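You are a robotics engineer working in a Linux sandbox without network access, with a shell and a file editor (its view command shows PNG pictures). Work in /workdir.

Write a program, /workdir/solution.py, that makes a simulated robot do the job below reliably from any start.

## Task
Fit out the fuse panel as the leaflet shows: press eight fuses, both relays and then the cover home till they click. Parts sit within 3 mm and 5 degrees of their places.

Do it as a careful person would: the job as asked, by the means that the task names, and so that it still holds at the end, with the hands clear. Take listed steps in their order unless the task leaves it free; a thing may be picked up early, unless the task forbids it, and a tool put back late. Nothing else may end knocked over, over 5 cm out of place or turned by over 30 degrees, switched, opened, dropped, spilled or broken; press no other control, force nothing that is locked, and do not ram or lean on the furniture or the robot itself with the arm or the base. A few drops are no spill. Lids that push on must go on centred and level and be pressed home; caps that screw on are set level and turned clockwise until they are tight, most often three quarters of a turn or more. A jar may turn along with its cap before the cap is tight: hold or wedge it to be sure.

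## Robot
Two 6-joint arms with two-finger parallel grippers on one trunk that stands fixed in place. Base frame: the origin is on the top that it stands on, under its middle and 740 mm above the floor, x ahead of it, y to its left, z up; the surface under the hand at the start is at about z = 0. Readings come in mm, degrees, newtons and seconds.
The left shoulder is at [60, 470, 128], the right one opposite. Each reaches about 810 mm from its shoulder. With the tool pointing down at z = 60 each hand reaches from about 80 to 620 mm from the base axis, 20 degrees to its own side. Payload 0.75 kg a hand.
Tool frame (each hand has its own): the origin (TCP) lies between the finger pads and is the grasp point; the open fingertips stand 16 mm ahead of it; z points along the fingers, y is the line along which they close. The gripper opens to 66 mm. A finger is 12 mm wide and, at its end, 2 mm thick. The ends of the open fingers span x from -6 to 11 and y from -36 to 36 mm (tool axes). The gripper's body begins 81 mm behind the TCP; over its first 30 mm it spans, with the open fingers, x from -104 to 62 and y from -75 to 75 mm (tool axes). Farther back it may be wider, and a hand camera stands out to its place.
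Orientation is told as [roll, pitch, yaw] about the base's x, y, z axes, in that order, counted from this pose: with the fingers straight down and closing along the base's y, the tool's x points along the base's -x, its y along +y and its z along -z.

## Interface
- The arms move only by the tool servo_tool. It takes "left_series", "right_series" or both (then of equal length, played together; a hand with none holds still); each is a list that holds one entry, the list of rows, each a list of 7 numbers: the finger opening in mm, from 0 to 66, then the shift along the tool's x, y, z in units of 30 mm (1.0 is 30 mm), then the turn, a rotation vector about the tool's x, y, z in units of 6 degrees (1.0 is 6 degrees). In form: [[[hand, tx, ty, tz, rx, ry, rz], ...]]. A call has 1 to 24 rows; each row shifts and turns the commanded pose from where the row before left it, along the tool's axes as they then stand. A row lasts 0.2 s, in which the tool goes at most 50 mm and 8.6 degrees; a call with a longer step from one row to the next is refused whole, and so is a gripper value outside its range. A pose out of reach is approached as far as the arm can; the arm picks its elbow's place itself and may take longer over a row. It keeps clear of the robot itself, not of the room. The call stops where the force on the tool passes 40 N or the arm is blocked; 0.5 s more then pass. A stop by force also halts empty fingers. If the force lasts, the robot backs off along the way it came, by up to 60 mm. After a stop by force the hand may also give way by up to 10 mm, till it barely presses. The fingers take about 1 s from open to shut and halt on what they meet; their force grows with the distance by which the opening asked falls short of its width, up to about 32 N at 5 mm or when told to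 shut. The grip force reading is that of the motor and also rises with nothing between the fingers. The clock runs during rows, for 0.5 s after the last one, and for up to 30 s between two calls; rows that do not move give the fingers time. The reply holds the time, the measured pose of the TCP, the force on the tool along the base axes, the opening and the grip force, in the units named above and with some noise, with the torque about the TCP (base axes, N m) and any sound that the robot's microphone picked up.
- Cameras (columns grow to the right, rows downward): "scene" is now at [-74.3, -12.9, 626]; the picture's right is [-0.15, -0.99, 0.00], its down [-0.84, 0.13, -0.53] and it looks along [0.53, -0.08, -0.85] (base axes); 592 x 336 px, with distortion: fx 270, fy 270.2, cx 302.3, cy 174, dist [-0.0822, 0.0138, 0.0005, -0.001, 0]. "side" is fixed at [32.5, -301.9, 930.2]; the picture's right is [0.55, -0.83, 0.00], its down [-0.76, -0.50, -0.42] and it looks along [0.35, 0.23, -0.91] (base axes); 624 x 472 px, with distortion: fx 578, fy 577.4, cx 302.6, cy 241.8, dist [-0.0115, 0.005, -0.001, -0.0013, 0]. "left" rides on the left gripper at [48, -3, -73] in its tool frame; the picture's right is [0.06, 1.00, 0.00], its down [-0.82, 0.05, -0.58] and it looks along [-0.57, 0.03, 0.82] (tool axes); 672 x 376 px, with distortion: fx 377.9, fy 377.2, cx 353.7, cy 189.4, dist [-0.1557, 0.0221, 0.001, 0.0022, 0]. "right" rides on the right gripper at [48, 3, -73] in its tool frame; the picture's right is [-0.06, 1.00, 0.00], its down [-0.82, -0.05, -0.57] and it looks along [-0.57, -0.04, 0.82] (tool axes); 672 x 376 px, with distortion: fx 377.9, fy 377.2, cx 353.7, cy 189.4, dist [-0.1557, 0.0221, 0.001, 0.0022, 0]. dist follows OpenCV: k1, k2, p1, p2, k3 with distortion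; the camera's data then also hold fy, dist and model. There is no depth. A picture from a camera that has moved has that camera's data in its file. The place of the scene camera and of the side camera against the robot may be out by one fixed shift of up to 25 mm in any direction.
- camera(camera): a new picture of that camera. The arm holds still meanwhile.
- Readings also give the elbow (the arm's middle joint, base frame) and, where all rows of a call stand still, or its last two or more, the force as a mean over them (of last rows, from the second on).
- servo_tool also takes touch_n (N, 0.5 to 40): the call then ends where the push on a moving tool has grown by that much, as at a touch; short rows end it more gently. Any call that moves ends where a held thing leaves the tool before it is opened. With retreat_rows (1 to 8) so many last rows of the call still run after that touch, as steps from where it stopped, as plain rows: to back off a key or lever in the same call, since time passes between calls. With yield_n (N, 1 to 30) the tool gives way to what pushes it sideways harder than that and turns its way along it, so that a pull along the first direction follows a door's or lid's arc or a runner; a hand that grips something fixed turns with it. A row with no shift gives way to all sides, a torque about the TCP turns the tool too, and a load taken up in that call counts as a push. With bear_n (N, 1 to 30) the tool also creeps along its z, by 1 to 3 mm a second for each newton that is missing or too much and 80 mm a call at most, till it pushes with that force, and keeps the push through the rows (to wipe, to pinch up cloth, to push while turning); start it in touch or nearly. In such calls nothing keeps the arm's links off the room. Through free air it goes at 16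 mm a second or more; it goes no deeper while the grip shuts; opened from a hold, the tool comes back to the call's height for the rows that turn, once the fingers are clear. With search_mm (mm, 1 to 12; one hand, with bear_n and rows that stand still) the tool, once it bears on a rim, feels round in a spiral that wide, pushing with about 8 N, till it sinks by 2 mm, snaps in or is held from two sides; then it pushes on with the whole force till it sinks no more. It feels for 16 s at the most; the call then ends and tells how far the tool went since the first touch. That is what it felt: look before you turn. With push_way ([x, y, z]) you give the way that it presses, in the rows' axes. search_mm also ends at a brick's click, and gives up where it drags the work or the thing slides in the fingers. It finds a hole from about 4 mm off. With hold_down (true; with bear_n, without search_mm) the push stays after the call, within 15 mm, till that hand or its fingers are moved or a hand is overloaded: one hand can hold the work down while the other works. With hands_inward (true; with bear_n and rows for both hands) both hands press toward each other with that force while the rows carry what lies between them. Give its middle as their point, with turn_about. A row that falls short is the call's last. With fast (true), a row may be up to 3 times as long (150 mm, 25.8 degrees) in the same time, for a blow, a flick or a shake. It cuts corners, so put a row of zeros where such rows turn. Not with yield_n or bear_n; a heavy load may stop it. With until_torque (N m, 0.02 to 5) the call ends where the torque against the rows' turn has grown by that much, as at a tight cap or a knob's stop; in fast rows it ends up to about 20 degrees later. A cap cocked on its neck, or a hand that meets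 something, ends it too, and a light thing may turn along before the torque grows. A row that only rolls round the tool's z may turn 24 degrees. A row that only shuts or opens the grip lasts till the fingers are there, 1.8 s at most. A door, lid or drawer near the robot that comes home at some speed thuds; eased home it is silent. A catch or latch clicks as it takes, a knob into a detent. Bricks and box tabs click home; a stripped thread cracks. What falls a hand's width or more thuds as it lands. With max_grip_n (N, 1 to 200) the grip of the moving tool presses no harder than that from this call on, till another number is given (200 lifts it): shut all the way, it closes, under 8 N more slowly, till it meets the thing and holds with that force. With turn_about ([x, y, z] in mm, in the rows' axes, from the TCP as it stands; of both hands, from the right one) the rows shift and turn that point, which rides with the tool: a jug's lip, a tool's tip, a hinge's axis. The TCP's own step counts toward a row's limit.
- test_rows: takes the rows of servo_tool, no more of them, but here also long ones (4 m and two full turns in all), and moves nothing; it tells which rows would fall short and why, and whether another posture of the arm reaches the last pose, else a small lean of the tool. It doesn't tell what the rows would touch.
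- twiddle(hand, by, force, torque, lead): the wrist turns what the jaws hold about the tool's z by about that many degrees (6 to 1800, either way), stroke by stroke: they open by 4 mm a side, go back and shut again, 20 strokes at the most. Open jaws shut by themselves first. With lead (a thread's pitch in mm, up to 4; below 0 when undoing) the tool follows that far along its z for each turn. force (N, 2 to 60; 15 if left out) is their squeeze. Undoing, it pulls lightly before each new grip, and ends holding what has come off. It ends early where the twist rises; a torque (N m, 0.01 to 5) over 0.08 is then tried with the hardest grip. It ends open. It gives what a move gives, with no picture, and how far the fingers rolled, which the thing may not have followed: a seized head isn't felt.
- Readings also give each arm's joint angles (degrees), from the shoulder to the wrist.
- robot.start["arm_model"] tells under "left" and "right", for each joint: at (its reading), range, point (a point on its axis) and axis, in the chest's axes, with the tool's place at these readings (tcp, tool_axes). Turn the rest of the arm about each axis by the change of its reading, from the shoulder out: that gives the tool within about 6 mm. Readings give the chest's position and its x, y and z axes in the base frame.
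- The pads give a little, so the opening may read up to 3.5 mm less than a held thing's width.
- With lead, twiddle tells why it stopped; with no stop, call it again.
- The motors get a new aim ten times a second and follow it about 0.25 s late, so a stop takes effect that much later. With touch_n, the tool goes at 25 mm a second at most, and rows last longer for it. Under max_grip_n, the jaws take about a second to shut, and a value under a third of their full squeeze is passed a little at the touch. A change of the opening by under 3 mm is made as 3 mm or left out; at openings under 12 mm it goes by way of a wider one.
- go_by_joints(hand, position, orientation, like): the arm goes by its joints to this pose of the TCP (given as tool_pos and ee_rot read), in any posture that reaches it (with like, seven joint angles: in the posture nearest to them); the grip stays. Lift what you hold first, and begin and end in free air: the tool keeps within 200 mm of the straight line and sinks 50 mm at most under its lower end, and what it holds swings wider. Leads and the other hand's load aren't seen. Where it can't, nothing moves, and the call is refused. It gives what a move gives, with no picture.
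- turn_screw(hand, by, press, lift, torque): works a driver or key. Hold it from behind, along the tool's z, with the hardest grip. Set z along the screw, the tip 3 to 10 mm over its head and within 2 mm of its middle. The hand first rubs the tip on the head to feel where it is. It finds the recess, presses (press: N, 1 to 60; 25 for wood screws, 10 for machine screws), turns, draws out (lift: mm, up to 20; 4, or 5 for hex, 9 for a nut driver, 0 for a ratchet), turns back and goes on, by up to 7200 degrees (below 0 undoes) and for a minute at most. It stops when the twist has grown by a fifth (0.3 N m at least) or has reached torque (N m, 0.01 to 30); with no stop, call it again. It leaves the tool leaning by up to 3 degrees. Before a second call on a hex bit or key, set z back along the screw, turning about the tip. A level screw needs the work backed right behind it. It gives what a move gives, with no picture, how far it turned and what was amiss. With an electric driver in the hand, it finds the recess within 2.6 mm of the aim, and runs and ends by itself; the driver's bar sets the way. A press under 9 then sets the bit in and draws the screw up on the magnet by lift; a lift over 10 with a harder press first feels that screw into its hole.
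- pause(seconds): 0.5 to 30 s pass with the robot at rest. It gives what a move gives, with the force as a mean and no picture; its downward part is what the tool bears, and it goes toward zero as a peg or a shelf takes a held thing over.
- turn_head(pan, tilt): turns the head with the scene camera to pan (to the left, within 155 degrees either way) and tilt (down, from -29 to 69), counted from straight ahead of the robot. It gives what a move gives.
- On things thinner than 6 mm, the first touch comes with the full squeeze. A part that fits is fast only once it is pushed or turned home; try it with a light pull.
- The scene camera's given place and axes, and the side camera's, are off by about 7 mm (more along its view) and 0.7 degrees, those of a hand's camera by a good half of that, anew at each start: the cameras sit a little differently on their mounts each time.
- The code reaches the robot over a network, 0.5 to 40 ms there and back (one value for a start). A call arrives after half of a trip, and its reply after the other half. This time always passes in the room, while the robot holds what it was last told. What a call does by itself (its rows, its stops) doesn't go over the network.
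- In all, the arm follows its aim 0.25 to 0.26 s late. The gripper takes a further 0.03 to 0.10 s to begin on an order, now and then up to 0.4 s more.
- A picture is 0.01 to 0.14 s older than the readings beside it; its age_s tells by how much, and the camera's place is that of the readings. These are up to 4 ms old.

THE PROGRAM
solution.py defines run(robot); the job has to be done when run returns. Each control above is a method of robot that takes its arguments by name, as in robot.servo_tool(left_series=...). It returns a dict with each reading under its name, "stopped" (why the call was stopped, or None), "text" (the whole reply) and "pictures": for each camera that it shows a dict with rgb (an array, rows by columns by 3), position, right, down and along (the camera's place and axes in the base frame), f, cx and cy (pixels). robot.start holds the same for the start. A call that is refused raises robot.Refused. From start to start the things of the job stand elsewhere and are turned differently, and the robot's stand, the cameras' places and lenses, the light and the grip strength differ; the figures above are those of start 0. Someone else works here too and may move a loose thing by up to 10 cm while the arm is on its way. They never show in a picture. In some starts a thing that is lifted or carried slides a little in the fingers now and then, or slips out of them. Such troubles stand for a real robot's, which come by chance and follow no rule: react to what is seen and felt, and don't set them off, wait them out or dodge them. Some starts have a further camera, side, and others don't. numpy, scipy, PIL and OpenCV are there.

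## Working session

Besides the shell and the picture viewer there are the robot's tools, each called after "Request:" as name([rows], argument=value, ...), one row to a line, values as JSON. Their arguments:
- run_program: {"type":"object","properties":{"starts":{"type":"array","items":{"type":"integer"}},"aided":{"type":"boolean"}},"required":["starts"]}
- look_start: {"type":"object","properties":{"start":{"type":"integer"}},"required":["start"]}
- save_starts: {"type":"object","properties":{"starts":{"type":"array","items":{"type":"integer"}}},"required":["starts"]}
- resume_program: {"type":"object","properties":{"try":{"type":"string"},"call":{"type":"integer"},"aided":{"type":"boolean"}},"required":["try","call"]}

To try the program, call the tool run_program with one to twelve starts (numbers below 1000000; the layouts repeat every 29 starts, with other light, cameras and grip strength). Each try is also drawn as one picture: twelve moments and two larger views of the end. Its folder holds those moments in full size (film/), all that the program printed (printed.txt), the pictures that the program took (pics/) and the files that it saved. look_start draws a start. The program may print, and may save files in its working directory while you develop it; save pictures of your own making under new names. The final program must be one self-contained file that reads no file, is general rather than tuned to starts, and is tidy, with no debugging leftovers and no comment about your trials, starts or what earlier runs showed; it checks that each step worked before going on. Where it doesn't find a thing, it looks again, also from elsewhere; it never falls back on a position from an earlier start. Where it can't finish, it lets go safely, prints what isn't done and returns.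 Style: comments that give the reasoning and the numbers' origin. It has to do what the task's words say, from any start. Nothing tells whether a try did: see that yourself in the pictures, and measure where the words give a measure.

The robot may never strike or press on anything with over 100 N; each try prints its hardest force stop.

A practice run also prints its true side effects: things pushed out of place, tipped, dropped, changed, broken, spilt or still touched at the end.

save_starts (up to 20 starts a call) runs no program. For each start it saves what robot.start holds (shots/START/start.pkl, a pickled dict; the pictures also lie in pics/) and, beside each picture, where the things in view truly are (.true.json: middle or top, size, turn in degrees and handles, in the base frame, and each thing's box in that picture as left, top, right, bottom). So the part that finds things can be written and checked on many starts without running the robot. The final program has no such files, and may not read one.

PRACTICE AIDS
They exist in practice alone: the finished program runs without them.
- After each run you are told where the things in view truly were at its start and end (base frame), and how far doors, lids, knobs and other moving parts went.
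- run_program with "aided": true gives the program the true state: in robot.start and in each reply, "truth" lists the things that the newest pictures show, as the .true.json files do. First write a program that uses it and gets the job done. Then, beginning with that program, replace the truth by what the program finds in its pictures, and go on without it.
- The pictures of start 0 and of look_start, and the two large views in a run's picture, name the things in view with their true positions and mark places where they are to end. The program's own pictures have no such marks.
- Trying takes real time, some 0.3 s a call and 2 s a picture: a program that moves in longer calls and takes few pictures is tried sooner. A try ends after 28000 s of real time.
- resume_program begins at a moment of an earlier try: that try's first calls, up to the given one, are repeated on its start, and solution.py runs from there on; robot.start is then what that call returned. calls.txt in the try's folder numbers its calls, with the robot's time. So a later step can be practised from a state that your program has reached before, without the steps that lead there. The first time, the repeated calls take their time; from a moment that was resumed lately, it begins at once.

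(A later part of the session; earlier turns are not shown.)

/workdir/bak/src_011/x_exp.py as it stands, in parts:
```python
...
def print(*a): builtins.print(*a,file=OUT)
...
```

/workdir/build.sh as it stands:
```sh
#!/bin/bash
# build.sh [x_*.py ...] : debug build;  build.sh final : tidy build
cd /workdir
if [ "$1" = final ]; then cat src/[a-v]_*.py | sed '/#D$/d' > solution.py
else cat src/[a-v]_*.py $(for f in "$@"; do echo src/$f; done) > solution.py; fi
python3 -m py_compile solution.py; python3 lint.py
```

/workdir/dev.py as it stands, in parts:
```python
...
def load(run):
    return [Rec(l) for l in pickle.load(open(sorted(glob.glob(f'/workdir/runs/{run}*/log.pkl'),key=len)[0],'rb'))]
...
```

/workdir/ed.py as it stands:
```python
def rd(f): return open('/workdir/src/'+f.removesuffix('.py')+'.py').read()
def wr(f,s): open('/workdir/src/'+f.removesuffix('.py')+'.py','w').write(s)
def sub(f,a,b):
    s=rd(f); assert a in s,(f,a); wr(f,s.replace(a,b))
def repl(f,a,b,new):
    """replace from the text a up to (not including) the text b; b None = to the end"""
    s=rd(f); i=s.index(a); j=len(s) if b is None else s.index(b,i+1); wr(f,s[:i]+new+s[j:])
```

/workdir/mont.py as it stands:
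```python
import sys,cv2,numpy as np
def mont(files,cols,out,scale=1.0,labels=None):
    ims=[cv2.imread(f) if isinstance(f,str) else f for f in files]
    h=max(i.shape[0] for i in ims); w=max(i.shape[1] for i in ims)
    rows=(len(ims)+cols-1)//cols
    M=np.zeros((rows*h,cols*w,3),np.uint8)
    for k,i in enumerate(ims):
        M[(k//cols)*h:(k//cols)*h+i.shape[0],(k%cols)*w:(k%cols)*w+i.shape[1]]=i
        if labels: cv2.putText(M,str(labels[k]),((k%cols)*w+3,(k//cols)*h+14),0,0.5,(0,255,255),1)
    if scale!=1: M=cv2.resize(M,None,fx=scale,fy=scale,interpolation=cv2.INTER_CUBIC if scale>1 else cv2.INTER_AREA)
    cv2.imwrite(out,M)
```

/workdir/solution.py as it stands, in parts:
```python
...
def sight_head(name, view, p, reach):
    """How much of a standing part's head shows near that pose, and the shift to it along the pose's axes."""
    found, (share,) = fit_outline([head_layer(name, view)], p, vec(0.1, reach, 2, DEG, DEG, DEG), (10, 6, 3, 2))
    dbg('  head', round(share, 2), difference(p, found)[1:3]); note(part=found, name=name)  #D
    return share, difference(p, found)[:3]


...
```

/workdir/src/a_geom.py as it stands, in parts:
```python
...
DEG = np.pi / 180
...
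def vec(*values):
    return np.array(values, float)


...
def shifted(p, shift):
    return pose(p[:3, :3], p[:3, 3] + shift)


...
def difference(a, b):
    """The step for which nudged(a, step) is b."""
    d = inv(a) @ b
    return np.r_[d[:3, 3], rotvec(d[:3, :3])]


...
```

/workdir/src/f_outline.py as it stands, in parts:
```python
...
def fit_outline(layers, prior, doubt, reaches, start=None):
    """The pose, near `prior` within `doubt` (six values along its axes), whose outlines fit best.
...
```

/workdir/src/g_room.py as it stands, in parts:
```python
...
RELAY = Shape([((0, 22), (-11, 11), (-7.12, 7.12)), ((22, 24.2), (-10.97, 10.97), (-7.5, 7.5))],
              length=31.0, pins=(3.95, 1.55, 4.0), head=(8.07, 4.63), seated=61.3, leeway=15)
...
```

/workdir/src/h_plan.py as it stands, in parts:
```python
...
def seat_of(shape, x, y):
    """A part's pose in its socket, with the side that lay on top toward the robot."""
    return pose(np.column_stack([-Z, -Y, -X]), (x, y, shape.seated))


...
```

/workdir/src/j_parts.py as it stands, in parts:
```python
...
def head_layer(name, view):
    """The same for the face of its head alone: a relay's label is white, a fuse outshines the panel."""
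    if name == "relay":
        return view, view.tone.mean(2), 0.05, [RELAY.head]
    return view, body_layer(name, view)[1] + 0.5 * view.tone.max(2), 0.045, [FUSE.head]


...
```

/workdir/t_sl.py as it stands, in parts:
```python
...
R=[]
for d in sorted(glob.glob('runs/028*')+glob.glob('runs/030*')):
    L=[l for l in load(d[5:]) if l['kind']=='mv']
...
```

```bash
cd /workdir; for s in 106 105 64; do echo == $s; grep -v ' down \| press \|examine\|refit\|fix \| gap \| sunk \| grip ' runs/032_start$s/out.txt | awk '/ true /{last=$0; next} {if(last!="" && ($0 ~ /head|LEANS/)) print last; last=""; print}' | cut -c1-130 | grep -A100 'RESULT green' | grep -v 'fetch\|take\|search\|None'; done
```

```text
== 106
405 RESULT green 30.0 -27
477   head 1.0 [-0.21  0.02]
484 heard snap
488   head 1.0 [-0.81  0.33]
488 RESULT blue -17.0 -27
560   head 1.0 [-0.01 -0.  ]
568 heard snap
572   head 1.0 [ 3.46 -0.39]
576   head 1.0 [ 3.16 -0.2 ]
576 LEANS relay [-0.03  3.16 -0.2 ]
602   head 1.0 [-0.2  -0.16]
602 RESULT relay 30.0 -68
654   head 1.0 [0. 0.]
661 heard snap
665   head 1.0 [-1.18  0.2 ]
665 RESULT relay -17.0 -68
669 review
669   head 1.0 [-0.98 -0.22]
669   head 1.0 [-0.06 -0.26]
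669   head 0.96 [-0.1  -0.11]
669   head 1.0 [-1.15  0.04]
676 FINAL green 30.0 -27 (array([0., 0., 0.]), 1, 0.0, 'green')
676 FINAL blue -17.0 -27 (array([0., 0., 1.]), 2, 0.0, 'blue')
676 FINAL relay 30.0 -68 (array([0., 0., 0.]), 0, 0.0, 'relay')
676 FINAL relay -17.0 -68 (array([0., 1., 1.]), 2, 0.0, 'relay')
676 END cpu 72
== 105
394 RESULT green 30.0 -27
453   head 1.0 [-0.   -0.02]
460 heard snap
464   head 0.98 [-0.71  0.01]
464 RESULT blue -17.0 -27
537   head 1.0 [-0.01 -0.01]
544 heard snap
548   head 0.78 [ 1.36 -0.7 ]
548 RESULT relay 30.0 -68
573 SETBACK the fingers landed on something
679   head 1.0 [-0.01 -0.01]
687 heard snap
691   head 1.0 [-1.45 -0.16]
691 RESULT relay -17.0 -68
695 review
695   head 1.0 [ 3.76 -0.66]
698   head 1.0 [ 3.14 -0.42]
698 LEANS relay [ 0.01  3.14 -0.42]
725   head 1.0 [-0.22 -0.38]
725   head 1.0 [-0.91 -0.45]
725   head 0.82 [-0.4  -0.17]
725   head 1.0 [-1.58 -0.1 ]
729 FINAL green 30.0 -27 (array([0., 0., 0.]), 1, 0.0, 'green')
729 FINAL blue -17.0 -27 (array([0., 0., 1.]), 2, 0.0, 'blue')
729 FINAL relay 30.0 -68 (array([0., 0., 0.]), 0, 0.0, 'relay')
729 FINAL relay -17.0 -68 (array([0., 1., 1.]), 3, 0.0, 'relay')
729 END cpu 84
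== 64
410 RESULT green 30.0 -27
435 heard thud
435 STOPPED stopped in row 6 (right hand): the held thing left the tool; the commanded pose 
435 SETBACK stopped in row 6 (right hand): the held thing left the tool; the commanded pose is now the measured one
476 SETBACK the fingers shut on nothing
570   head 1.0 [0.   0.04]
576 heard snap
579   head 0.95 [-0.55  0.08]
579 RESULT blue -17.0 -27
651   head 1.0 [-0.01 -0.01]
658 heard snap
662   head 0.82 [ 1.6 -0.9]
666   head 1.0 [ 3.96 -0.59]
666 LEANS relay [-0.01  3.96 -0.59]
693   head 1.0 [-0.09 -0.48]
693 RESULT relay 30.0 -68
749   head 1.0 [-0.01 -0.01]
758 heard snap
762   head 1.0 [-1.09 -0.32]
762 RESULT relay -17.0 -68
766 review
766   head 1.0 [ 0.05 -0.43]
766   head 0.0 [0. 0.]
769   head 1.0 [-0.82 -0.32]
769   head 0.69 [-0.29 -0.05]
769   head 1.0 [-0.83 -0.42]
774 FINAL green 30.0 -27 (array([0., 0., 0.]), 1, 0.0, 'green')
774 FINAL blue -17.0 -27 (array([0., 0., 0.]), 2, 0.0, 'blue')
774 FINAL relay 30.0 -68 (array([0., 0., 0.]), 0, 0.0, 'relay')
774 FINAL relay -17.0 -68 (array([0., 0., 1.]), 1, 0.0, 'relay')
774 END cpu 93
```

```bash
cd /workdir && cat > t.py <<'E'
from dev import *
for run in ('032_start105','032_start64','032_start106','028_start93','023_start64','024_start37','023_start34'):
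    for l in load(run):
        if l['kind']=='pic' and l['tag']=='up' and l.get('name')=='relay':
            v=l['v']; v.pose=l.get('fitted',v.pose); x=30 if l['part'][0,3]>5 else -17
            p=shifted(seat_of(RELAY,x,-68),Z); out=[]
            for reach,R in ((1.5,(10,6,3,2)),(3,(10,6,3,2)),(3,(16,10,6,3,2))):
                f,(s,)=fit_outline([head_layer('relay',v)],p,vec(0.1,reach,2,DEG,DEG,DEG),R); out.append('%.2f %s'%(s,difference(p,f)[1:3]))
            print(run,round(l['t']),x,*out,sep=' | ')
E
python3 t.py
```

```text
032_start105 | 548 | 30 | 0.78 [ 1.36 -0.7 ] | 0.78 [ 1.36 -0.7 ] | 1.00 [ 4.14 -0.57]
032_start105 | 691 | -17 | 1.00 [-1.45 -0.16] | 1.00 [-1.45 -0.16] | 1.00 [-1.45 -0.16]
032_start64 | 662 | 30 | 0.82 [ 1.6 -0.9] | 0.82 [ 1.61 -0.9 ] | 1.00 [ 4.41 -0.79]
032_start64 | 666 | 30 | 1.00 [ 3.96 -0.59] | 1.00 [ 3.96 -0.59] | 1.00 [ 3.96 -0.59]
032_start64 | 762 | -17 | 1.00 [-1.09 -0.32] | 1.00 [-1.09 -0.32] | 1.00 [-1.09 -0.32]
032_start106 | 572 | 30 | 1.00 [ 3.46 -0.39] | 1.00 [ 3.46 -0.39] | 1.00 [ 3.46 -0.39]
032_start106 | 576 | 30 | 1.00 [ 3.16 -0.2 ] | 1.00 [ 3.17 -0.2 ] | 1.00 [ 3.17 -0.2 ]
032_start106 | 665 | -17 | 1.00 [-1.18  0.2 ] | 1.00 [-1.18  0.2 ] | 1.00 [-1.18  0.2 ]
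028_start93 | 1136 | 30 | 0.63 [ 0.06 -0.73] | 0.64 [ 0.22 -0.72] | 1.00 [ 3.96 -0.58]
028_start93 | 1218 | -17 | 1.00 [-0.1   0.02] | 1.00 [-0.1   0.02] | 1.00 [-0.1   0.02]
023_start64 | 1583 | 30 | 1.00 [-0.09 -0.48] | 1.00 [-0.09 -0.48] | 1.00 [-0.09 -0.48]
023_start64 | 1669 | -17 | 1.00 [ 3.26 -0.63] | 1.00 [ 3.26 -0.63] | 1.00 [ 3.26 -0.63]
024_start37 | 1351 | 30 | 1.00 [ 3.17 -0.57] | 1.00 [ 3.17 -0.57] | 1.00 [ 3.17 -0.57]
023_start34 | 959 | 30 | 1.00 [ 2.52 -0.57] | 1.00 [ 2.53 -0.57] | 1.00 [ 2.53 -0.57]
023_start34 | 1027 | -17 | 1.00 [ 0.01 -0.17] | 1.00 [ 0.01 -0.17] | 1.00 [ 0.01 -0.17]
```

```bash
cd /workdir && python3 - <<'E'
from ed import *
sub('o_handle','''    found, (share,) = fit_outline([head_layer(name, view)], p, vec(0.1, reach, 2, DEG, DEG, DEG), (10, 6, 3, 2))
''','''    reaches = (16, 10, 6, 3, 2) if name == "relay" else (10, 6, 3, 2)  # the taller part may be farther off
    found, (share,) = fit_outline([head_layer(name, view)], p, vec(0.1, reach, 2, DEG, DEG, DEG), reaches)
''')
E
./build.sh x_log.py; cat > t.py <<'E'
from dev import *
n=0
for d in sorted(glob.glob('runs/028*')):
    for l in load(d[5:]):
        if l['kind']=='pic' and l['tag']=='ins' and l.get('name')=='relay':
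            v=l['v']; v.pose=l.get('fitted',v.pose); p=l['part']; out=[]
            for R in ((10,6,3,2),(16,10,6,3,2)):
                f,(s,)=fit_outline([head_layer('relay',v)],p,vec(0.1,0.75,2,DEG,DEG,DEG),R); out.append((s,*difference(p,f)[1:3]))
            n+=1
            if np.abs(np.subtract(*out)).max()>0.1: print(d,l['t'],np.round(out,2).tolist())
print(n)
E
python3 t.py
```

```text
ATTR? arm __dict__ 2204
ATTR? room __dict__ 2206
25
```

Request:
run_program(starts=[116,117,118,119,120,121,122,123,124,125,126,127], aided=true)

```text
start 116: the program ran to its end; ended at 1178 s after 885 calls; force stops 0; side effects: none; picture: runs/033_start116/film.png
truly, at the start (base frame, mm): red blade fuse middle [502.0, -231.0, 3.0], turned 7.0 degrees; blue blade fuse middle [508.0, -133.0, 3.0], turned -170.0 degrees; orange blade fuse middle [227.0, -77.0, 3.0], turned -130.0 degrees; green blade fuse middle [230.0, -282.0, 3.0], turned -165.0 degrees; brown blade fuse middle [500.0, -178.0, 3.0], turned 31.0 degrees; yellow blade fuse middle [459.0, -3.0, 3.0], turned 70.0 degrees; red blade fuse middle [422.0, -291.0, 3.0], turned -20.0 degrees; blue blade fuse middle [167.0, -112.0, 3.0], turned 20.0 degrees; relay middle [383.0, -322.0, 8.0], turned -3.0 degrees; relay middle [283.0, -143.0, 12.0], turned -1.0 degrees; clear panel cover middle [281.0, 196.0, 28.0], turned -156.0 degrees; purple blade fuse middle [335.0, -189.0, 18.0], turned -90.0 degrees; white blade fuse middle [263.0, -231.0, 18.0], turned -90.0 degrees; fuse holder middle [355.0, -210.0, 9.0], turned -90.0 degrees; small pumpkin roll middle [265.0, -470.0, 37.0], turned -90.0 degrees; leaflet middle [629.0, -10.0, 133.0], turned -90.0 degrees
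truly, at the end (base frame, mm): red blade fuse middle [385.0, 62.0, 41.0], turned 90.0 degrees; blue blade fuse middle [338.0, -37.0, 40.0], turned -90.0 degrees; orange blade fuse middle [385.0, -4.0, 40.0], turned 90.0 degrees; green blade fuse middle [385.0, -37.0, 40.0], turned 90.0 degrees; brown blade fuse middle [338.0, 62.0, 40.0], turned 90.0 degrees; yellow blade fuse middle [338.0, 29.0, 40.0], turned 90.0 degrees; red blade fuse middle [338.0, -4.0, 40.0], turned 90.0 degrees; blue blade fuse middle [385.0, 29.0, 40.0], turned 90.0 degrees; relay middle [385.0, -78.0, 46.0], turned 90.0 degrees; relay middle [338.0, -78.0, 46.0], turned 90.0 degrees; clear panel cover middle [355.0, -10.0, 58.0], turned -90.0 degrees; small pumpkin roll middle [265.0, -470.0, 37.0], turned -90.0 degrees; mill paddle middle [325.0, 375.0, 62.0], turned -90.0 degrees; food mill bowl middle [377.0, 615.0, 66.0], turned -90.0 degrees; sugared slate board middle [265.0, -470.0, 4.0], turned -90.0 degrees; bearing sleeve middle [410.0, 410.0, 32.0], turned -90.0 degrees
Setback: stopped in row 17 (right hand): the held thing left the tool; the commanded pose is now the measured one
VERDICT ok [1. 2.]

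start 117: the program ran to its end; ended at 1134 s after 837 calls; force stops 0; side effects: none; picture: runs/033_start117/film.png
truly, at the start (base frame, mm): red blade fuse middle [407.0, -395.0, 3.0], turned 58.0 degrees; blue blade fuse middle [498.0, -79.0, 3.0], turned -133.0 degrees; orange blade fuse middle [444.0, -169.0, 3.0], turned -116.0 degrees; green blade fuse middle [509.0, -330.0, 3.0], turned -66.0 degrees; brown blade fuse middle [501.0, -174.0, 3.0], turned 89.0 degrees; yellow blade fuse middle [133.0, -301.0, 3.0], turned -174.0 degrees; red blade fuse middle [226.0, -72.0, 3.0], turned 28.0 degrees; blue blade fuse middle [457.0, -44.0, 3.0], turned -95.0 degrees; relay middle [232.0, 20.0, 8.0], turned -175.0 degrees; relay middle [237.0, -146.0, 8.0], turned -163.0 degrees; clear panel cover middle [331.0, 171.0, 28.0], turned 176.0 degrees; purple blade fuse middle [335.0, -239.0, 18.0], turned -90.0 degrees; fuse holder middle [355.0, -260.0, 9.0], turned -90.0 degrees; white blade fuse middle [263.0, -281.0, 18.0], turned -90.0 degrees; brass crank nut middle [410.0, 290.0, 16.0], turned -90.0 degrees; leaflet middle [629.0, -60.0, 133.0], turned -90.0 degrees
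truly, at the end (base frame, mm): red blade fuse middle [385.0, 12.0, 40.0], turned 90.0 degrees; blue blade fuse middle [385.0, -21.0, 41.0], turned 90.0 degrees; orange blade fuse middle [385.0, -54.0, 41.0], turned 90.0 degrees; green blade fuse middle [385.0, -87.0, 40.0], turned 90.0 degrees; brown blade fuse middle [338.0, 12.0, 40.0], turned 90.0 degrees; yellow blade fuse middle [338.0, -21.0, 40.0], turned 90.0 degrees; red blade fuse middle [338.0, -54.0, 40.0], turned 90.0 degrees; blue blade fuse middle [338.0, -87.0, 40.0], turned 90.0 degrees; relay middle [338.0, -128.0, 46.0], turned 90.0 degrees; relay middle [385.0, -128.0, 47.0], turned 90.0 degrees; clear panel cover middle [355.0, -60.0, 58.0], turned 90.0 degrees; food mill bowl middle [377.0, 565.0, 66.0], turned -90.0 degrees; small pumpkin roll middle [265.0, -520.0, 37.0], turned -90.0 degrees; sugared slate board middle [265.0, -520.0, 4.0], turned -90.0 degrees; mill paddle middle [325.0, 325.0, 62.0], turned -90.0 degrees; bearing sleeve middle [410.0, 360.0, 32.0], turned -90.0 degrees
VERDICT ok [1. 2.]

start 118: the program ran to its end; ended at 1236 s after 939 calls; force stops 0; side effects: none; picture: runs/033_start118/film.png
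truly, at the start (base frame, mm): red blade fuse middle [453.0, -386.0, 3.0], turned -159.0 degrees; blue blade fuse middle [179.0, -230.0, 3.0], turned 2.0 degrees; orange blade fuse middle [481.0, -15.0, 3.0], turned -98.0 degrees; green blade fuse middle [505.0, -215.0, 3.0], turned -141.0 degrees; brown blade fuse middle [406.0, -385.0, 3.0], turned 39.0 degrees; yellow blade fuse middle [235.0, -49.0, 3.0], turned -126.0 degrees; red blade fuse middle [182.0, -114.0, 3.0], turned 172.0 degrees; blue blade fuse middle [490.0, -165.0, 3.0], turned -169.0 degrees; relay middle [480.0, -109.0, 8.0], turned -129.0 degrees; relay middle [124.0, -68.0, 8.0], turned 63.0 degrees; clear panel cover middle [277.0, 150.0, 28.0], turned -1.0 degrees; white blade fuse middle [263.0, -281.0, 18.0], turned -90.0 degrees; purple blade fuse middle [335.0, -239.0, 18.0], turned -90.0 degrees; fuse holder middle [355.0, -260.0, 9.0], turned -90.0 degrees; brass crank nut middle [410.0, 290.0, 16.0], turned -90.0 degrees; leaflet middle [629.0, -60.0, 133.0], turned -90.0 degrees
truly, at the end (base frame, mm): red blade fuse middle [338.0, -54.0, 41.0], turned 90.0 degrees; blue blade fuse middle [385.0, -21.0, 40.0], turned 90.0 degrees; orange blade fuse middle [385.0, -54.0, 40.0], turned 90.0 degrees; green blade fuse middle [385.0, -87.0, 41.0], turned 90.0 degrees; brown blade fuse middle [338.0, 12.0, 41.0], turned 90.0 degrees; yellow blade fuse middle [338.0, -21.0, 41.0], turned 90.0 degrees; red blade fuse middle [385.0, 12.0, 40.0], turned 90.0 degrees; blue blade fuse middle [338.0, -87.0, 40.0], turned 90.0 degrees; relay middle [338.0, -128.0, 46.0], turned 90.0 degrees; relay middle [385.0, -128.0, 46.0], turned 90.0 degrees; clear panel cover middle [355.0, -60.0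, 58.0], turned -90.0 degrees; small pumpkin roll middle [265.0, -520.0, 37.0], turned -90.0 degrees; food mill bowl middle [377.0, 565.0, 66.0], turned -90.0 degrees; sugared slate board middle [265.0, -520.0, 4.0], turned -90.0 degrees; mill paddle middle [325.0, 325.0, 62.0], turned -90.0 degrees; bearing sleeve middle [410.0, 360.0, 32.0], turned -90.0 degrees
Setback: the part has slid in the fingers
Setback: the part is no longer there
Setback: the part has slid in the fingers
VERDICT ok [1. 2.]

start 119: the program ran to its end; ended at 1288 s after 951 calls; force stops 0; side effects: none; picture: runs/033_start119/film.png
truly, at the start (base frame, mm): red blade fuse middle [498.0, -288.0, 3.0], turned -120.0 degrees; blue blade fuse middle [186.0, 55.0, 3.0], turned -33.0 degrees; orange blade fuse middle [486.0, 6.0, 3.0], turned -47.0 degrees; green blade fuse middle [404.0, -321.0, 3.0], turned -149.0 degrees; brown blade fuse middle [193.0, -114.0, 3.0], turned -5.0 degrees; yellow blade fuse middle [438.0, -18.0, 3.0], turned 85.0 degrees; red blade fuse middle [253.0, -136.0, 3.0], turned 139.0 degrees; blue blade fuse middle [182.0, -258.0, 3.0], turned -46.0 degrees; relay middle [446.0, -311.0, 8.0], turned 177.0 degrees; relay middle [500.0, -81.0, 8.0], turned -98.0 degrees; clear panel cover middle [364.0, 185.0, 28.0], turned 175.0 degrees; white blade fuse middle [263.0, -231.0, 18.0], turned -90.0 degrees; purple blade fuse middle [335.0, -189.0, 18.0], turned -90.0 degrees; fuse holder middle [355.0, -210.0, 9.0], turned -90.0 degrees; leaflet middle [629.0, -10.0, 133.0], turned -90.0 degrees; brass crank nut middle [410.0, 340.0, 16.0], turned -90.0 degrees
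truly, at the end (base frame, mm): red blade fuse middle [338.0, -4.0, 40.0], turned 90.0 degrees; blue blade fuse middle [385.0, 29.0, 41.0], turned 90.0 degrees; orange blade fuse middle [385.0, -4.0, 41.0], turned 90.0 degrees; green blade fuse middle [385.0, -37.0, 41.0], turned 90.0 degrees; brown blade fuse middle [338.0, 62.0, 40.0], turned 90.0 degrees; yellow blade fuse middle [338.0, 29.0, 40.0], turned 90.0 degrees; red blade fuse middle [385.0, 62.0, 41.0], turned 90.0 degrees; blue blade fuse middle [338.0, -37.0, 40.0], turned 90.0 degrees; relay middle [385.0, -78.0, 46.0], turned 90.0 degrees; relay middle [338.0, -78.0, 46.0], turned 90.0 degrees; clear panel cover middle [355.0, -10.0, 58.0], turned 90.0 degrees; small pumpkin roll middle [265.0, -470.0, 37.0], turned -90.0 degrees; mill paddle middle [325.0, 375.0, 62.0], turned -90.0 degrees; food mill bowl middle [377.0, 615.0, 66.0], turned -90.0 degrees; sugared slate board middle [265.0, -470.0, 4.0], turned -90.0 degrees; bearing sleeve middle [410.0, 410.0, 32.0], turned -90.0 degrees
Setback: the part stands in its socket but has not clicked
VERDICT ok [1. 4.]

start 120: the program ran to its end; ended at 1229 s after 901 calls; force stops 0; side effects: none; picture: runs/033_start120/film.png
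truly, at the start (base frame, mm): red blade fuse middle [258.0, -356.0, 3.0], turned -161.0 degrees; blue blade fuse middle [497.0, -209.0, 3.0], turned 55.0 degrees; orange blade fuse middle [477.0, -150.0, 3.0], turned -79.0 degrees; green blade fuse middle [460.0, -341.0, 3.0], turned 38.0 degrees; brown blade fuse middle [223.0, -223.0, 3.0], turned -126.0 degrees; yellow blade fuse middle [197.0, -306.0, 3.0], turned -119.0 degrees; red blade fuse middle [490.0, -94.0, 3.0], turned 167.0 degrees; blue blade fuse middle [203.0, -40.0, 3.0], turned 1.0 degrees; relay middle [155.0, -30.0, 8.0], turned -162.0 degrees; relay middle [141.0, -293.0, 8.0], turned 39.0 degrees; clear panel cover middle [260.0, 138.0, 28.0], turned -7.0 degrees; purple blade fuse middle [335.0, -239.0, 18.0], turned -90.0 degrees; white blade fuse middle [263.0, -281.0, 18.0], turned -90.0 degrees; fuse holder middle [355.0, -260.0, 9.0], turned -90.0 degrees; small pumpkin roll middle [265.0, -520.0, 37.0], turned -90.0 degrees; leaflet middle [629.0, -60.0, 133.0], turned -90.0 degrees
truly, at the end (base frame, mm): red blade fuse middle [338.0, -54.0, 40.0], turned 90.0 degrees; blue blade fuse middle [338.0, -87.0, 40.0], turned 90.0 degrees; orange blade fuse middle [385.0, -54.0, 40.0], turned 90.0 degrees; green blade fuse middle [385.0, -87.0, 40.0], turned 90.0 degrees; brown blade fuse middle [338.0, 12.0, 40.0], turned 90.0 degrees; yellow blade fuse middle [338.0, -21.0, 41.0], turned 90.0 degrees; red blade fuse middle [385.0, 12.0, 40.0], turned 90.0 degrees; blue blade fuse middle [385.0, -21.0, 41.0], turned 90.0 degrees; relay middle [385.0, -128.0, 46.0], turned 90.0 degrees; relay middle [338.0, -128.0, 46.0], turned 90.0 degrees; clear panel cover middle [355.0,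 -60.0, 58.0], turned -90.0 degrees; food mill bowl middle [377.0, 565.0, 66.0], turned -90.0 degrees; small pumpkin roll middle [265.0, -520.0, 37.0], turned -90.0 degrees; sugared slate board middle [265.0, -520.0, 4.0], turned -90.0 degrees; mill paddle middle [325.0, 325.0, 62.0], turned -90.0 degrees; bearing sleeve middle [410.0, 360.0, 32.0], turned -90.0 degrees
VERDICT ok [1. 3.]

start 121: the program ran to its end; ended at 1168 s after 919 calls; force stops 0; side effects: none; picture: runs/033_start121/film.png
truly, at the start (base frame, mm): red blade fuse middle [438.0, -338.0, 3.0], turned -128.0 degrees; blue blade fuse middle [479.0, -86.0, 3.0], turned -62.0 degrees; orange blade fuse middle [247.0, -102.0, 3.0], turned -10.0 degrees; green blade fuse middle [112.0, -129.0, 3.0], turned -57.0 degrees; brown blade fuse middle [139.0, -88.0, 3.0], turned -16.0 degrees; yellow blade fuse middle [456.0, -195.0, 3.0], turned -14.0 degrees; red blade fuse middle [197.0, -324.0, 3.0], turned -147.0 degrees; blue blade fuse middle [108.0, -269.0, 3.0], turned 107.0 degrees; relay middle [487.0, -347.0, 8.0], turned 38.0 degrees; relay middle [217.0, -148.0, 8.0], turned -91.0 degrees; clear panel cover middle [362.0, 141.0, 28.0], turned -6.0 degrees; food mill bowl middle [377.0, 565.0, 66.0], turned -90.0 degrees; bearing sleeve middle [410.0, 360.0, 32.0], turned -90.0 degrees; thumb nut middle [465.0, 365.0, 16.0], turned -90.0 degrees; mill paddle middle [325.0, 325.0, 62.0], turned -90.0 degrees; mill parts board middle [365.0, 325.0, 10.0], turned -90.0 degrees
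truly, at the end (base frame, mm): red blade fuse middle [385.0, 12.0, 40.0], turned 90.0 degrees; blue blade fuse middle [338.0, -87.0, 40.0], turned 90.0 degrees; orange blade fuse middle [385.0, -54.0, 40.0], turned 90.0 degrees; green blade fuse middle [385.0, -87.0, 40.0], turned 90.0 degrees; brown blade fuse middle [338.0, 12.0, 41.0], turned 90.0 degrees; yellow blade fuse middle [338.0, -21.0, 41.0], turned 90.0 degrees; red blade fuse middle [338.0, -54.0, 41.0], turned 90.0 degrees; blue blade fuse middle [385.0, -21.0, 40.0], turned 90.0 degrees; relay middle [385.0, -128.0, 46.0], turned 90.0 degrees; relay middle [338.0, -128.0, 46.0], turned 90.0 degrees; clear panel cover middle [355.0, -60.0, 58.0], turned -90.0 degrees; small pumpkin roll middle [265.0, -520.0, 37.0], turned -90.0 degrees; food mill bowl middle [377.0, 565.0, 66.0], turned -90.0 degrees; sugared slate board middle [265.0, -520.0, 4.0], turned -90.0 degrees; mill paddle middle [325.0, 325.0, 62.0], turned -90.0 degrees; bearing sleeve middle [410.0, 360.0, 32.0], turned -90.0 degrees
Setback: the part is no longer there
Setback: the part stands in its socket but has not clicked
VERDICT ok [1. 3.]

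start 122: the program ran to its end; ended at 1316 s after 1030 calls; force stops 0; side effects: none; picture: runs/033_start122/film.png
truly, at the start (base frame, mm): red blade fuse middle [460.0, -105.0, 3.0], turned 139.0 degrees; blue blade fuse middle [350.0, -305.0, 3.0], turned -170.0 degrees; orange blade fuse middle [433.0, -301.0, 3.0], turned -18.0 degrees; green blade fuse middle [389.0, -322.0, 3.0], turned -24.0 degrees; brown blade fuse middle [199.0, -189.0, 3.0], turned 135.0 degrees; yellow blade fuse middle [511.0, -230.0, 3.0], turned 105.0 degrees; red blade fuse middle [231.0, 32.0, 3.0], turned 83.0 degrees; blue blade fuse middle [451.0, 14.0, 3.0], turned 2.0 degrees; relay middle [549.0, -335.0, 8.0], turned -127.0 degrees; relay middle [169.0, -66.0, 8.0], turned 101.0 degrees; clear panel cover middle [375.0, 190.0, 28.0], turned -6.0 degrees; purple blade fuse middle [335.0, -189.0, 18.0], turned -90.0 degrees; white blade fuse middle [263.0, -231.0, 18.0], turned -90.0 degrees; fuse holder middle [355.0, -210.0, 9.0], turned -90.0 degrees; leaflet middle [628.0, 15.0, 133.0], turned -92.0 degrees; small pumpkin roll middle [265.0, -470.0, 37.0], turned -90.0 degrees
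truly, at the end (base frame, mm): red blade fuse middle [385.0, 62.0, 41.0], turned 90.0 degrees; blue blade fuse middle [338.0, -37.0, 40.0], turned 90.0 degrees; orange blade fuse middle [385.0, -4.0, 40.0], turned 90.0 degrees; green blade fuse middle [385.0, -37.0, 41.0], turned 90.0 degrees; brown blade fuse middle [338.0, 62.0, 41.0], turned 90.0 degrees; yellow blade fuse middle [338.0, 29.0, 41.0], turned 90.0 degrees; red blade fuse middle [338.0, -4.0, 41.0], turned 90.0 degrees; blue blade fuse middle [385.0, 29.0, 40.0], turned 90.0 degrees; relay middle [385.0, -78.0, 46.0], turned 90.0 degrees; relay middle [338.0, -78.0, 46.0], turned 90.0 degrees; clear panel cover middle [355.0, -10.0, 58.0], turned -90.0 degrees; small pumpkin roll middle [265.0, -470.0, 37.0], turned -90.0 degrees; mill paddle middle [325.0, 375.0, 62.0], turned -90.0 degrees; food mill bowl middle [377.0, 615.0, 66.0], turned -90.0 degrees; sugared slate board middle [265.0, -470.0, 4.0], turned -90.0 degrees; bearing sleeve middle [410.0, 410.0, 32.0], turned -90.0 degrees
Setback: the fingers shut on nothing
Setback: the pins do not find their slots
VERDICT ok [1. 2.]

start 123: the program ran to its end; ended at 1659 s after 1203 calls; force stops 0; side effects: none; picture: runs/033_start123/film.png
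truly, at the start (base frame, mm): red blade fuse middle [463.0, -244.0, 3.0], turned -133.0 degrees; blue blade fuse middle [271.0, 8.0, 3.0], turned -105.0 degrees; orange blade fuse middle [650.0, -319.0, 3.0], turned -42.0 degrees; green blade fuse middle [190.0, -141.0, 3.0], turned 44.0 degrees; brown blade fuse middle [235.0, -91.0, 3.0], turned 59.0 degrees; yellow blade fuse middle [439.0, -438.0, 3.0], turned 97.0 degrees; red blade fuse middle [233.0, -165.0, 3.0], turned 60.0 degrees; blue blade fuse middle [289.0, -406.0, 3.0], turned -94.0 degrees; relay middle [441.0, 37.0, 8.0], turned 8.0 degrees; relay middle [379.0, -429.0, 8.0], turned -127.0 degrees; clear panel cover middle [304.0, 91.0, 28.0], turned -177.0 degrees; purple blade fuse middle [335.0, -289.0, 18.0], turned -90.0 degrees; white blade fuse middle [263.0, -331.0, 18.0], turned -90.0 degrees; fuse holder middle [355.0, -310.0, 9.0], turned -90.0 degrees; mill paddle middle [325.0, 275.0, 62.0], turned -90.0 degrees; brass crank nut middle [410.0, 240.0, 16.0], turned -90.0 degrees
truly, at the end (base frame, mm): red blade fuse middle [385.0, -38.0, 40.0], turned 90.0 degrees; blue blade fuse middle [338.0, -137.0, 40.0], turned -90.0 degrees; orange blade fuse middle [385.0, -104.0, 40.0], turned 90.0 degrees; green blade fuse middle [385.0, -137.0, 40.0], turned 90.0 degrees; brown blade fuse middle [338.0, -38.0, 40.0], turned 90.0 degrees; yellow blade fuse middle [338.0, -71.0, 41.0], turned 90.0 degrees; red blade fuse middle [338.0, -104.0, 40.0], turned 90.0 degrees; blue blade fuse middle [385.0, -71.0, 41.0], turned 90.0 degrees; relay middle [385.0, -178.0, 46.0], turned 90.0 degrees; relay middle [338.0, -178.0, 46.0], turned 90.0 degrees; clear panel cover middle [247.0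, 108.0, 28.0], turned -177.0 degrees; food mill bowl middle [377.0, 515.0, 66.0], turned -90.0 degrees; small pumpkin roll middle [265.0, -570.0, 37.0], turned -90.0 degrees; sugared slate board middle [265.0, -570.0, 4.0], turned -90.0 degrees; white blade fuse middle [263.0, -331.0, 18.0], turned -90.0 degrees; mill paddle middle [325.0, 275.0, 62.0], turned -90.0 degrees
Setback: the fingers shut on nothing
Setback: stopped in row 9 (right hand): the held thing left the tool; the commanded pose is now the measured one
Setback: the cover is no longer there
Setback: the fingers landed on something
Setback: the fingers shut on nothing
The arm keeps its old aim, which is near: it found no way there; nothing moved
Setback: the arm fell short
Setback: the arm fell short
Setback: the arm fell short
Setback: the arm fell short
Setback: the arm fell short
The arm keeps its old aim, which is near: it found no way there; nothing moved
Setback: the arm fell short
Setback: the arm fell short
The arm keeps its old aim, which is near: it found no way there; nothing moved
Setback: the arm fell short
Setback: the arm fell short
Not done: the cover
VERDICT [('clear', 0, 0, None)] [1. 2.]

start 124: the program ran to its end; ended at 1160 s after 884 calls; force stops 0; side effects: none; picture: runs/033_start124/film.png
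truly, at the start (base frame, mm): red blade fuse middle [251.0, -161.0, 3.0], turned 15.0 degrees; blue blade fuse middle [343.0, -356.0, 3.0], turned 71.0 degrees; orange blade fuse middle [493.0, -6.0, 3.0], turned 100.0 degrees; green blade fuse middle [277.0, 68.0, 3.0], turned -164.0 degrees; brown blade fuse middle [462.0, -184.0, 3.0], turned -51.0 degrees; yellow blade fuse middle [354.0, -192.0, 3.0], turned 36.0 degrees; red blade fuse middle [204.0, -337.0, 3.0], turned -138.0 degrees; blue blade fuse middle [216.0, -77.0, 3.0], turned 58.0 degrees; relay middle [479.0, -118.0, 8.0], turned -43.0 degrees; relay middle [426.0, -349.0, 8.0], turned -35.0 degrees; clear panel cover middle [299.0, 187.0, 28.0], turned 0.0 degrees; purple blade fuse middle [335.0, -239.0, 18.0], turned -90.0 degrees; white blade fuse middle [263.0, -281.0, 18.0], turned -90.0 degrees; fuse holder middle [355.0, -260.0, 9.0], turned -90.0 degrees; brass crank nut middle [410.0, 290.0, 16.0], turned -90.0 degrees; mill paddle middle [325.0, 325.0, 62.0], turned -90.0 degrees
truly, at the end (base frame, mm): red blade fuse middle [385.0, 12.0, 40.0], turned 90.0 degrees; blue blade fuse middle [385.0, -21.0, 41.0], turned 90.0 degrees; orange blade fuse middle [385.0, -54.0, 40.0], turned 90.0 degrees; green blade fuse middle [385.0, -87.0, 40.0], turned 90.0 degrees; brown blade fuse middle [338.0, 12.0, 40.0], turned 90.0 degrees; yellow blade fuse middle [338.0, -21.0, 40.0], turned 90.0 degrees; red blade fuse middle [338.0, -54.0, 40.0], turned 90.0 degrees; blue blade fuse middle [338.0, -87.0, 40.0], turned 90.0 degrees; relay middle [338.0, -128.0, 46.0], turned 90.0 degrees; relay middle [385.0, -128.0, 47.0], turned 90.0 degrees; clear panel cover middle [355.0, -60.0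, 58.0], turned 90.0 degrees; food mill bowl middle [377.0, 565.0, 66.0], turned -90.0 degrees; small pumpkin roll middle [265.0, -520.0, 37.0], turned -90.0 degrees; sugared slate board middle [265.0, -520.0, 4.0], turned -90.0 degrees; mill paddle middle [325.0, 325.0, 62.0], turned -90.0 degrees; bearing sleeve middle [410.0, 360.0, 32.0], turned -90.0 degrees
Setback: the cover is no longer there
VERDICT ok [1. 1.]

start 125: the program ran to its end; ended at 1219 s after 890 calls; force stops 0; side effects: none; picture: runs/033_start125/film.png
truly, at the start (base frame, mm): red blade fuse middle [470.0, -71.0, 3.0], turned 12.0 degrees; blue blade fuse middle [231.0, -22.0, 3.0], turned -169.0 degrees; orange blade fuse middle [490.0, -230.0, 3.0], turned -119.0 degrees; green blade fuse middle [361.0, -374.0, 3.0], turned 174.0 degrees; brown blade fuse middle [170.0, -60.0, 3.0], turned -43.0 degrees; yellow blade fuse middle [464.0, -107.0, 3.0], turned 86.0 degrees; red blade fuse middle [139.0, -227.0, 3.0], turned -24.0 degrees; blue blade fuse middle [484.0, -150.0, 3.0], turned 44.0 degrees; relay middle [177.0, -170.0, 8.0], turned 121.0 degrees; relay middle [479.0, 60.0, 8.0], turned -107.0 degrees; clear panel cover middle [325.0, 137.0, 28.0], turned -10.0 degrees; purple blade fuse middle [335.0, -239.0, 18.0], turned -90.0 degrees; white blade fuse middle [263.0, -281.0, 18.0], turned -90.0 degrees; fuse holder middle [355.0, -260.0, 9.0], turned -90.0 degrees; leaflet middle [630.0, -44.0, 133.0], turned -91.0 degrees; brass crank nut middle [410.0, 290.0, 16.0], turned -90.0 degrees
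truly, at the end (base frame, mm): red blade fuse middle [385.0, 12.0, 40.0], turned 90.0 degrees; blue blade fuse middle [338.0, -87.0, 40.0], turned 90.0 degrees; orange blade fuse middle [385.0, -54.0, 40.0], turned 90.0 degrees; green blade fuse middle [385.0, -87.0, 40.0], turned 90.0 degrees; brown blade fuse middle [338.0, 12.0, 41.0], turned 90.0 degrees; yellow blade fuse middle [338.0, -21.0, 40.0], turned 90.0 degrees; red blade fuse middle [338.0, -54.0, 41.0], turned 90.0 degrees; blue blade fuse middle [385.0, -21.0, 40.0], turned 90.0 degrees; relay middle [338.0, -128.0, 47.0], turned 90.0 degrees; relay middle [385.0, -128.0, 46.0], turned 90.0 degrees; clear panel cover middle [355.0, -60.0, 58.0], turned -90.0 degrees; small pumpkin roll middle [265.0, -520.0, 37.0], turned -90.0 degrees; food mill bowl middle [377.0, 565.0, 66.0], turned -90.0 degrees; sugared slate board middle [265.0, -520.0, 4.0], turned -90.0 degrees; mill paddle middle [325.0, 325.0, 62.0], turned -90.0 degrees; bearing sleeve middle [410.0, 360.0, 32.0], turned -90.0 degrees
Setback: the part is no longer there
VERDICT ok [1. 2.]

start 126: the program ran to its end; ended at 1657 s after 1220 calls; force stops 0; side effects: none; picture: runs/033_start126/film.png
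truly, at the start (base frame, mm): red blade fuse middle [239.0, -131.0, 3.0], turned -118.0 degrees; blue blade fuse middle [271.0, -9.0, 3.0], turned -105.0 degrees; orange blade fuse middle [228.0, -13.0, 3.0], turned -174.0 degrees; green blade fuse middle [166.0, -27.0, 3.0], turned -123.0 degrees; brown blade fuse middle [478.0, 86.0, 3.0], turned 46.0 degrees; yellow blade fuse middle [367.0, -193.0, 3.0], turned -47.0 degrees; red blade fuse middle [329.0, -358.0, 3.0], turned -118.0 degrees; blue blade fuse middle [207.0, -218.0, 3.0], turned 133.0 degrees; relay middle [442.0, -46.0, 8.0], turned 2.0 degrees; relay middle [127.0, -80.0, 8.0], turned 151.0 degrees; clear panel cover middle [345.0, 152.0, 28.0], turned -175.0 degrees; purple blade fuse middle [335.0, -239.0, 18.0], turned -90.0 degrees; fuse holder middle [355.0, -260.0, 9.0], turned -90.0 degrees; white blade fuse middle [263.0, -281.0, 18.0], turned -90.0 degrees; brass crank nut middle [410.0, 290.0, 16.0], turned -90.0 degrees; mill paddle middle [325.0, 325.0, 62.0], turned -90.0 degrees
truly, at the end (base frame, mm): red blade fuse middle [385.0, 12.0, 40.0], turned 90.0 degrees; blue blade fuse middle [385.0, -21.0, 40.0], turned 90.0 degrees; orange blade fuse middle [385.0, -54.0, 40.0], turned 90.0 degrees; green blade fuse middle [385.0, -87.0, 41.0], turned 90.0 degrees; brown blade fuse middle [338.0, 12.0, 41.0], turned 90.0 degrees; yellow blade fuse middle [338.0, -21.0, 40.0], turned 90.0 degrees; red blade fuse middle [338.0, -54.0, 40.0], turned 90.0 degrees; blue blade fuse middle [338.0, -87.0, 40.0], turned 90.0 degrees; relay middle [338.0, -128.0, 46.0], turned 90.0 degrees; relay middle [385.0, -128.0, 46.0], turned 90.0 degrees; clear panel cover middle [344.0, 161.0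, 28.0], turned -175.0 degrees; food mill bowl middle [377.0, 565.0, 66.0], turned -90.0 degrees; small pumpkin roll middle [265.0, -520.0, 37.0], turned -90.0 degrees; sugared slate board middle [265.0, -520.0, 4.0], turned -90.0 degrees; mill paddle middle [325.0, 325.0, 62.0], turned -90.0 degrees; bearing sleeve middle [410.0, 360.0, 32.0], turned -90.0 degrees
Setback: the part has slid in the fingers
Setback: stopped in row 5 (left hand): the held thing left the tool; the commanded pose is now the measured one
Setback: the fingers landed on something
Setback: the fingers landed on something
Setback: the fingers landed on something
Setback: the fingers landed on something
Setback: the fingers landed on something
Setback: the fingers landed on something
Setback: the fingers landed on something
Setback: the fingers landed on something
Setback: the fingers landed on something
Setback: the fingers landed on something
Setback: the fingers landed on something
Not done: the cover
VERDICT [('clear', 0, 0, None)] [1. 1.]

start 127: the program ran to its end; ended at 1087 s after 808 calls; force stops 0; side effects: none; picture: runs/033_start127/film.png
truly, at the start (base frame, mm): red blade fuse middle [463.0, -68.0, 3.0], turned -164.0 degrees; blue blade fuse middle [449.0, -116.0, 3.0], turned -126.0 degrees; orange blade fuse middle [458.0, -439.0, 3.0], turned -14.0 degrees; green blade fuse middle [172.0, -228.0, 3.0], turned -5.0 degrees; brown blade fuse middle [510.0, -386.0, 3.0], turned -73.0 degrees; yellow blade fuse middle [179.0, -174.0, 3.0], turned -3.0 degrees; red blade fuse middle [351.0, 38.0, 3.0], turned 84.0 degrees; blue blade fuse middle [358.0, -241.0, 3.0], turned 177.0 degrees; relay middle [222.0, -103.0, 8.0], turned -89.0 degrees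; relay middle [114.0, -153.0, 8.0], turned -33.0 degrees; clear panel cover middle [378.0, 131.0, 28.0], turned -4.0 degrees; purple blade fuse middle [335.0, -289.0, 18.0], turned -90.0 degrees; fuse holder middle [355.0, -310.0, 9.0], turned -90.0 degrees; white blade fuse middle [263.0, -331.0, 18.0], turned -90.0 degrees; mill paddle middle [325.0, 275.0, 62.0], turned -90.0 degrees; brass crank nut middle [410.0, 240.0, 16.0], turned -90.0 degrees
truly, at the end (base frame, mm): red blade fuse middle [338.0, -104.0, 40.0], turned 90.0 degrees; blue blade fuse middle [338.0, -137.0, 41.0], turned 90.0 degrees; orange blade fuse middle [385.0, -104.0, 40.0], turned 90.0 degrees; green blade fuse middle [385.0, -137.0, 41.0], turned 90.0 degrees; brown blade fuse middle [338.0, -38.0, 41.0], turned 90.0 degrees; yellow blade fuse middle [338.0, -71.0, 40.0], turned 90.0 degrees; red blade fuse middle [385.0, -38.0, 40.0], turned 90.0 degrees; blue blade fuse middle [385.0, -71.0, 40.0], turned 90.0 degrees; relay middle [385.0, -178.0, 46.0], turned 90.0 degrees; relay middle [338.0, -178.0, 46.0], turned 90.0 degrees; clear panel cover middle [355.0, -110.0, 58.0], turned -90.0 degrees; food mill bowl middle [377.0, 515.0, 66.0], turned -90.0 degrees; small pumpkin roll middle [265.0, -570.0, 37.0], turned -90.0 degrees; white blade fuse middle [263.0, -331.0, 18.0], turned -90.0 degrees; sugared slate board middle [265.0, -570.0, 4.0], turned -90.0 degrees; mill paddle middle [325.0, 275.0, 62.0], turned -90.0 degrees
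VERDICT ok [1. 1.]
```

```bash
cd /workdir; for s in 123 126; do echo == $s; grep -v ' true ' runs/033_start$s/out.txt | sed -n '/ review/,$p' | grep -v ' head \|FINAL' | cut -c1-170 | head -48; done
```

```text
== 123
1218 review
1224 cover left 35
1235   cover fit [0.   0.07] [ 1.54  2.13  0.34 -0.01  0.01 -1.1 ]
1235 SETBACK the cover is no longer there
1261   lump 0.83226734 [-113.72  245.85   30.  ]
1261   fallen 769 [-111.8   226.6    42.31] [-121.73  230.43   43.01] [  2.51  13.65 102.1 ] [0.37 0.53 0.43 0.46 0.35]
1261 cover left 35
1275   sunk [ 1.21  0.68 11.07] [-0.6  3.9  2.1]
1275 SETBACK the fingers landed on something
1312   lump 0.818366 [-205.41  308.69   72.  ]
1312   fallen 1397 [-218.78  318.08   72.67] [-214.81  316.83   69.94] [-10.76   2.41 126.19] [0.59 0.1  0.18 0.13 0.68]
1312 cover left 35
1322   sunk [0.08 0.15 0.36] [ 0.6 -0.6  3.2]
1323   gap 0.0
1323 SETBACK the fingers shut on nothing
1361 SETBACK the arm fell short
1398 SETBACK the arm fell short
1434 SETBACK the arm fell short
1470 SETBACK the arm fell short
1507 SETBACK the arm fell short
1543 SETBACK the arm fell short
1579 SETBACK the arm fell short
1615 SETBACK the arm fell short
1652 SETBACK the arm fell short
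1659 END cpu 197
== 126
1220 review
1232 cover left 24
1234   cover fit [0.88 0.94] [-0.66 -0.62 -3.47 -0.47 -0.29  0.02]
1239   cover fit [0.92 0.  ] [-0.79  0.3   2.18 -0.03  0.48 -0.01]
1243   sunk [-0.27  0.51 -0.72] [ 1.6 -0.5  2.1]
1244   gap 11.2
1245   cover held 0.86 [ 0.27 -0.02  0.11  0.01  0.06 -0.01]
1247 STOPPED stopped in row 5 (left hand): the held thing left the tool; the commanded pose i
1247 SETBACK stopped in row 5 (left hand): the held thing left the tool; the commanded pose is now the measured one
1269   lump 0.8313336 [ -8.72 245.73  30.  ]
1269   fallen 719 [-10.43 223.31  43.04] [-16.34 217.6   47.69] [-1.54 14.88 88.23] [0.26 0.35 0.41 0.37 0.47]
1269 cover left 24
1282   sunk [ 0.48 -0.06 10.27] [-2.2  1.5  9.9]
1282 SETBACK the fingers landed on something
1305   lump 0.83084637 [ -6.41 246.98  30.  ]
1305   fallen 738 [ -7.72 223.07  42.96] [ -6.49 213.33  48.59] [10.16 13.57 49.94] [0.14 0.38 0.55 0.69 0.81]
1305 cover left 24
1318   sunk [ 0.69 -0.34  7.14] [ 0.1 -0.1  6.1]
1318 SETBACK the fingers landed on something
1343   lump 0.8311269 [ -5.38 246.23  30.  ]
1343   fallen 730 [ -8.58 224.18  43.15] [ -6.79 217.61  48.01] [ 6.18 13.92 62.16] [0.15 0.22 0.21 0.41 0.51]
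1343 cover left 24
1356   sunk [1.17 0.39 9.13] [-2.6  3.1  3.6]
1356 SETBACK the fingers landed on something
1380   lump 0.8320579 [-10.93 248.71  30.  ]
1380   fallen 745 [-11.61 226.89  42.85] [ -7.5  230.18  44.16] [-1.91 13.87 87.66] [0.18 0.38 0.37 0.35 0.46]
1380 cover left 24
1392   sunk [1.04 2.57 6.52] [-3.2  6.2  0.6]
1392 SETBACK the fingers landed on something
1416   lump 0.83062863 [-12.35 245.39  30.  ]
1416   fallen 706 [-12.35 224.18  43.22] [ -9.3  230.39  43.69] [-1.46 13.84 90.01] [0.21 0.38 0.37 0.34 0.45]
1416 cover left 24
1428   sunk [-2.39  2.61 21.83] [-0.2 -0.4 -4.5]
1428 SETBACK the fingers landed on something
1450   lump 0.8311887 [-11.05 248.67  30.  ]
1450   fallen 717 [-12.54 224.17  43.28] [-18.73 219.75  47.55] [-1.35 14.92 90.61] [0.3  0.23 0.43 0.33 0.48]
1450 cover left 24
1463   sunk [ 0.35 -0.46 10.55] [-2.   1.7  8.3]
1463 SETBACK the fingers landed on something
1486   lump 0.8314493 [ -8.44 249.15  30.  ]
1486   fallen 757 [ -9.26 225.52  43.04] [ -8.73 213.68  49.79] [ 3.51 14.76 67.78] [0.16 0.24 0.33 0.42 0.52]
1486 cover left 24
1500   sunk [0.7  0.87 7.99] [-1.1  4.3 11. ]
1500 SETBACK the fingers landed on something
1524   lump 0.8308454 [-10.22 248.28  30.  ]
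1524   fallen 761 [-11.07 226.21  43.07] [ -8.26 212.81  50.25] [ 6.49 14.09 56.6 ] [0.13 0.39 0.49 0.62 0.78]
1524 cover left 24
1537   sunk [0.31 0.4  6.61] [-0.6  1.   2.1]
```

```bash
cd /workdir && cat show.py; grep FINAL runs/033_start{119,120,121}/out.txt | grep -v '), [012], ' | cut -c1-150
```

```text
from dev import *
# show.py run t0 t1 [zoom] : pictures between two times, with the fitted part drawn in
run,t0,t1=sys.argv[1],float(sys.argv[2]),float(sys.argv[3]); z=float(sys.argv[4]) if len(sys.argv)>4 else 0; tags=sys.argv[5:]
ims=[]
for l in load(run):
    if l['kind']=='pic' and t0<=l['t']<=t1 and (not tags or l['tag'] in tags):
        v=l['v']; v.pose=l.get('fitted',v.pose); x,y,w,h,s=0,0,672,376,0.66
        if z:
            c=v.project(apply(l['part'],(6,0,0))) if 'part' in l else vec(336,150); w=h=int(330/z); x,y=np.clip(c-w/2,0,(672-w,376-h)).astype(int); s=z
        im=crop(v,x,y,w,h,s,0.7)
        if 'part' in l: draw_box(im,v,l['part'],*shape_of(l['name']).body.T,(0,255,255),x,y,s)
        if 'cover' in l: draw_box(im,v,l['cover'],*np.array(COVER).T,(0,255,255),x,y,s); draw_box(im,v,l['cover'],*np.array(COVER_HANDLE).T,(0,255,255),x,y,s)
        if l['tag'] in('ins','poke','fit') and not z: draw_mask(im,v,x,y,s); draw_pts(im,v.project(np.c_[WORDS[:,:2],np.full(20,40)]),(0,0,255),x,y,s,1.5)
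        cv2.putText(im,'%s %.0f %s'%(l['tag'],l['t'],l['side'][0]),(3,12),0,.45,(0,255,0)); ims.append(im)
mont(ims[:16 if z else 12],4 if z else 3,'v/a.png')
runs/033_start119/out.txt:1288 FINAL orange 30.0 6 (array([0., 0., 1.]), 3, 0.0, 'orange')
runs/033_start119/out.txt:1288 FINAL blue 30.0 39 (array([0., 0., 1.]), 4, 0.0, 'blue')
runs/033_start120/out.txt:1229 FINAL yellow -17.0 39 (array([0., 0., 1.]), 3, 0.0, 'yellow')
runs/033_start121/out.txt:1168 FINAL yellow -17.0 39 (array([0., 0., 1.]), 3, 0.0, 'yellow')
```

```bash
cd /workdir && python3 show.py 033_start126 1244 1305
```

```text
(no output)
```

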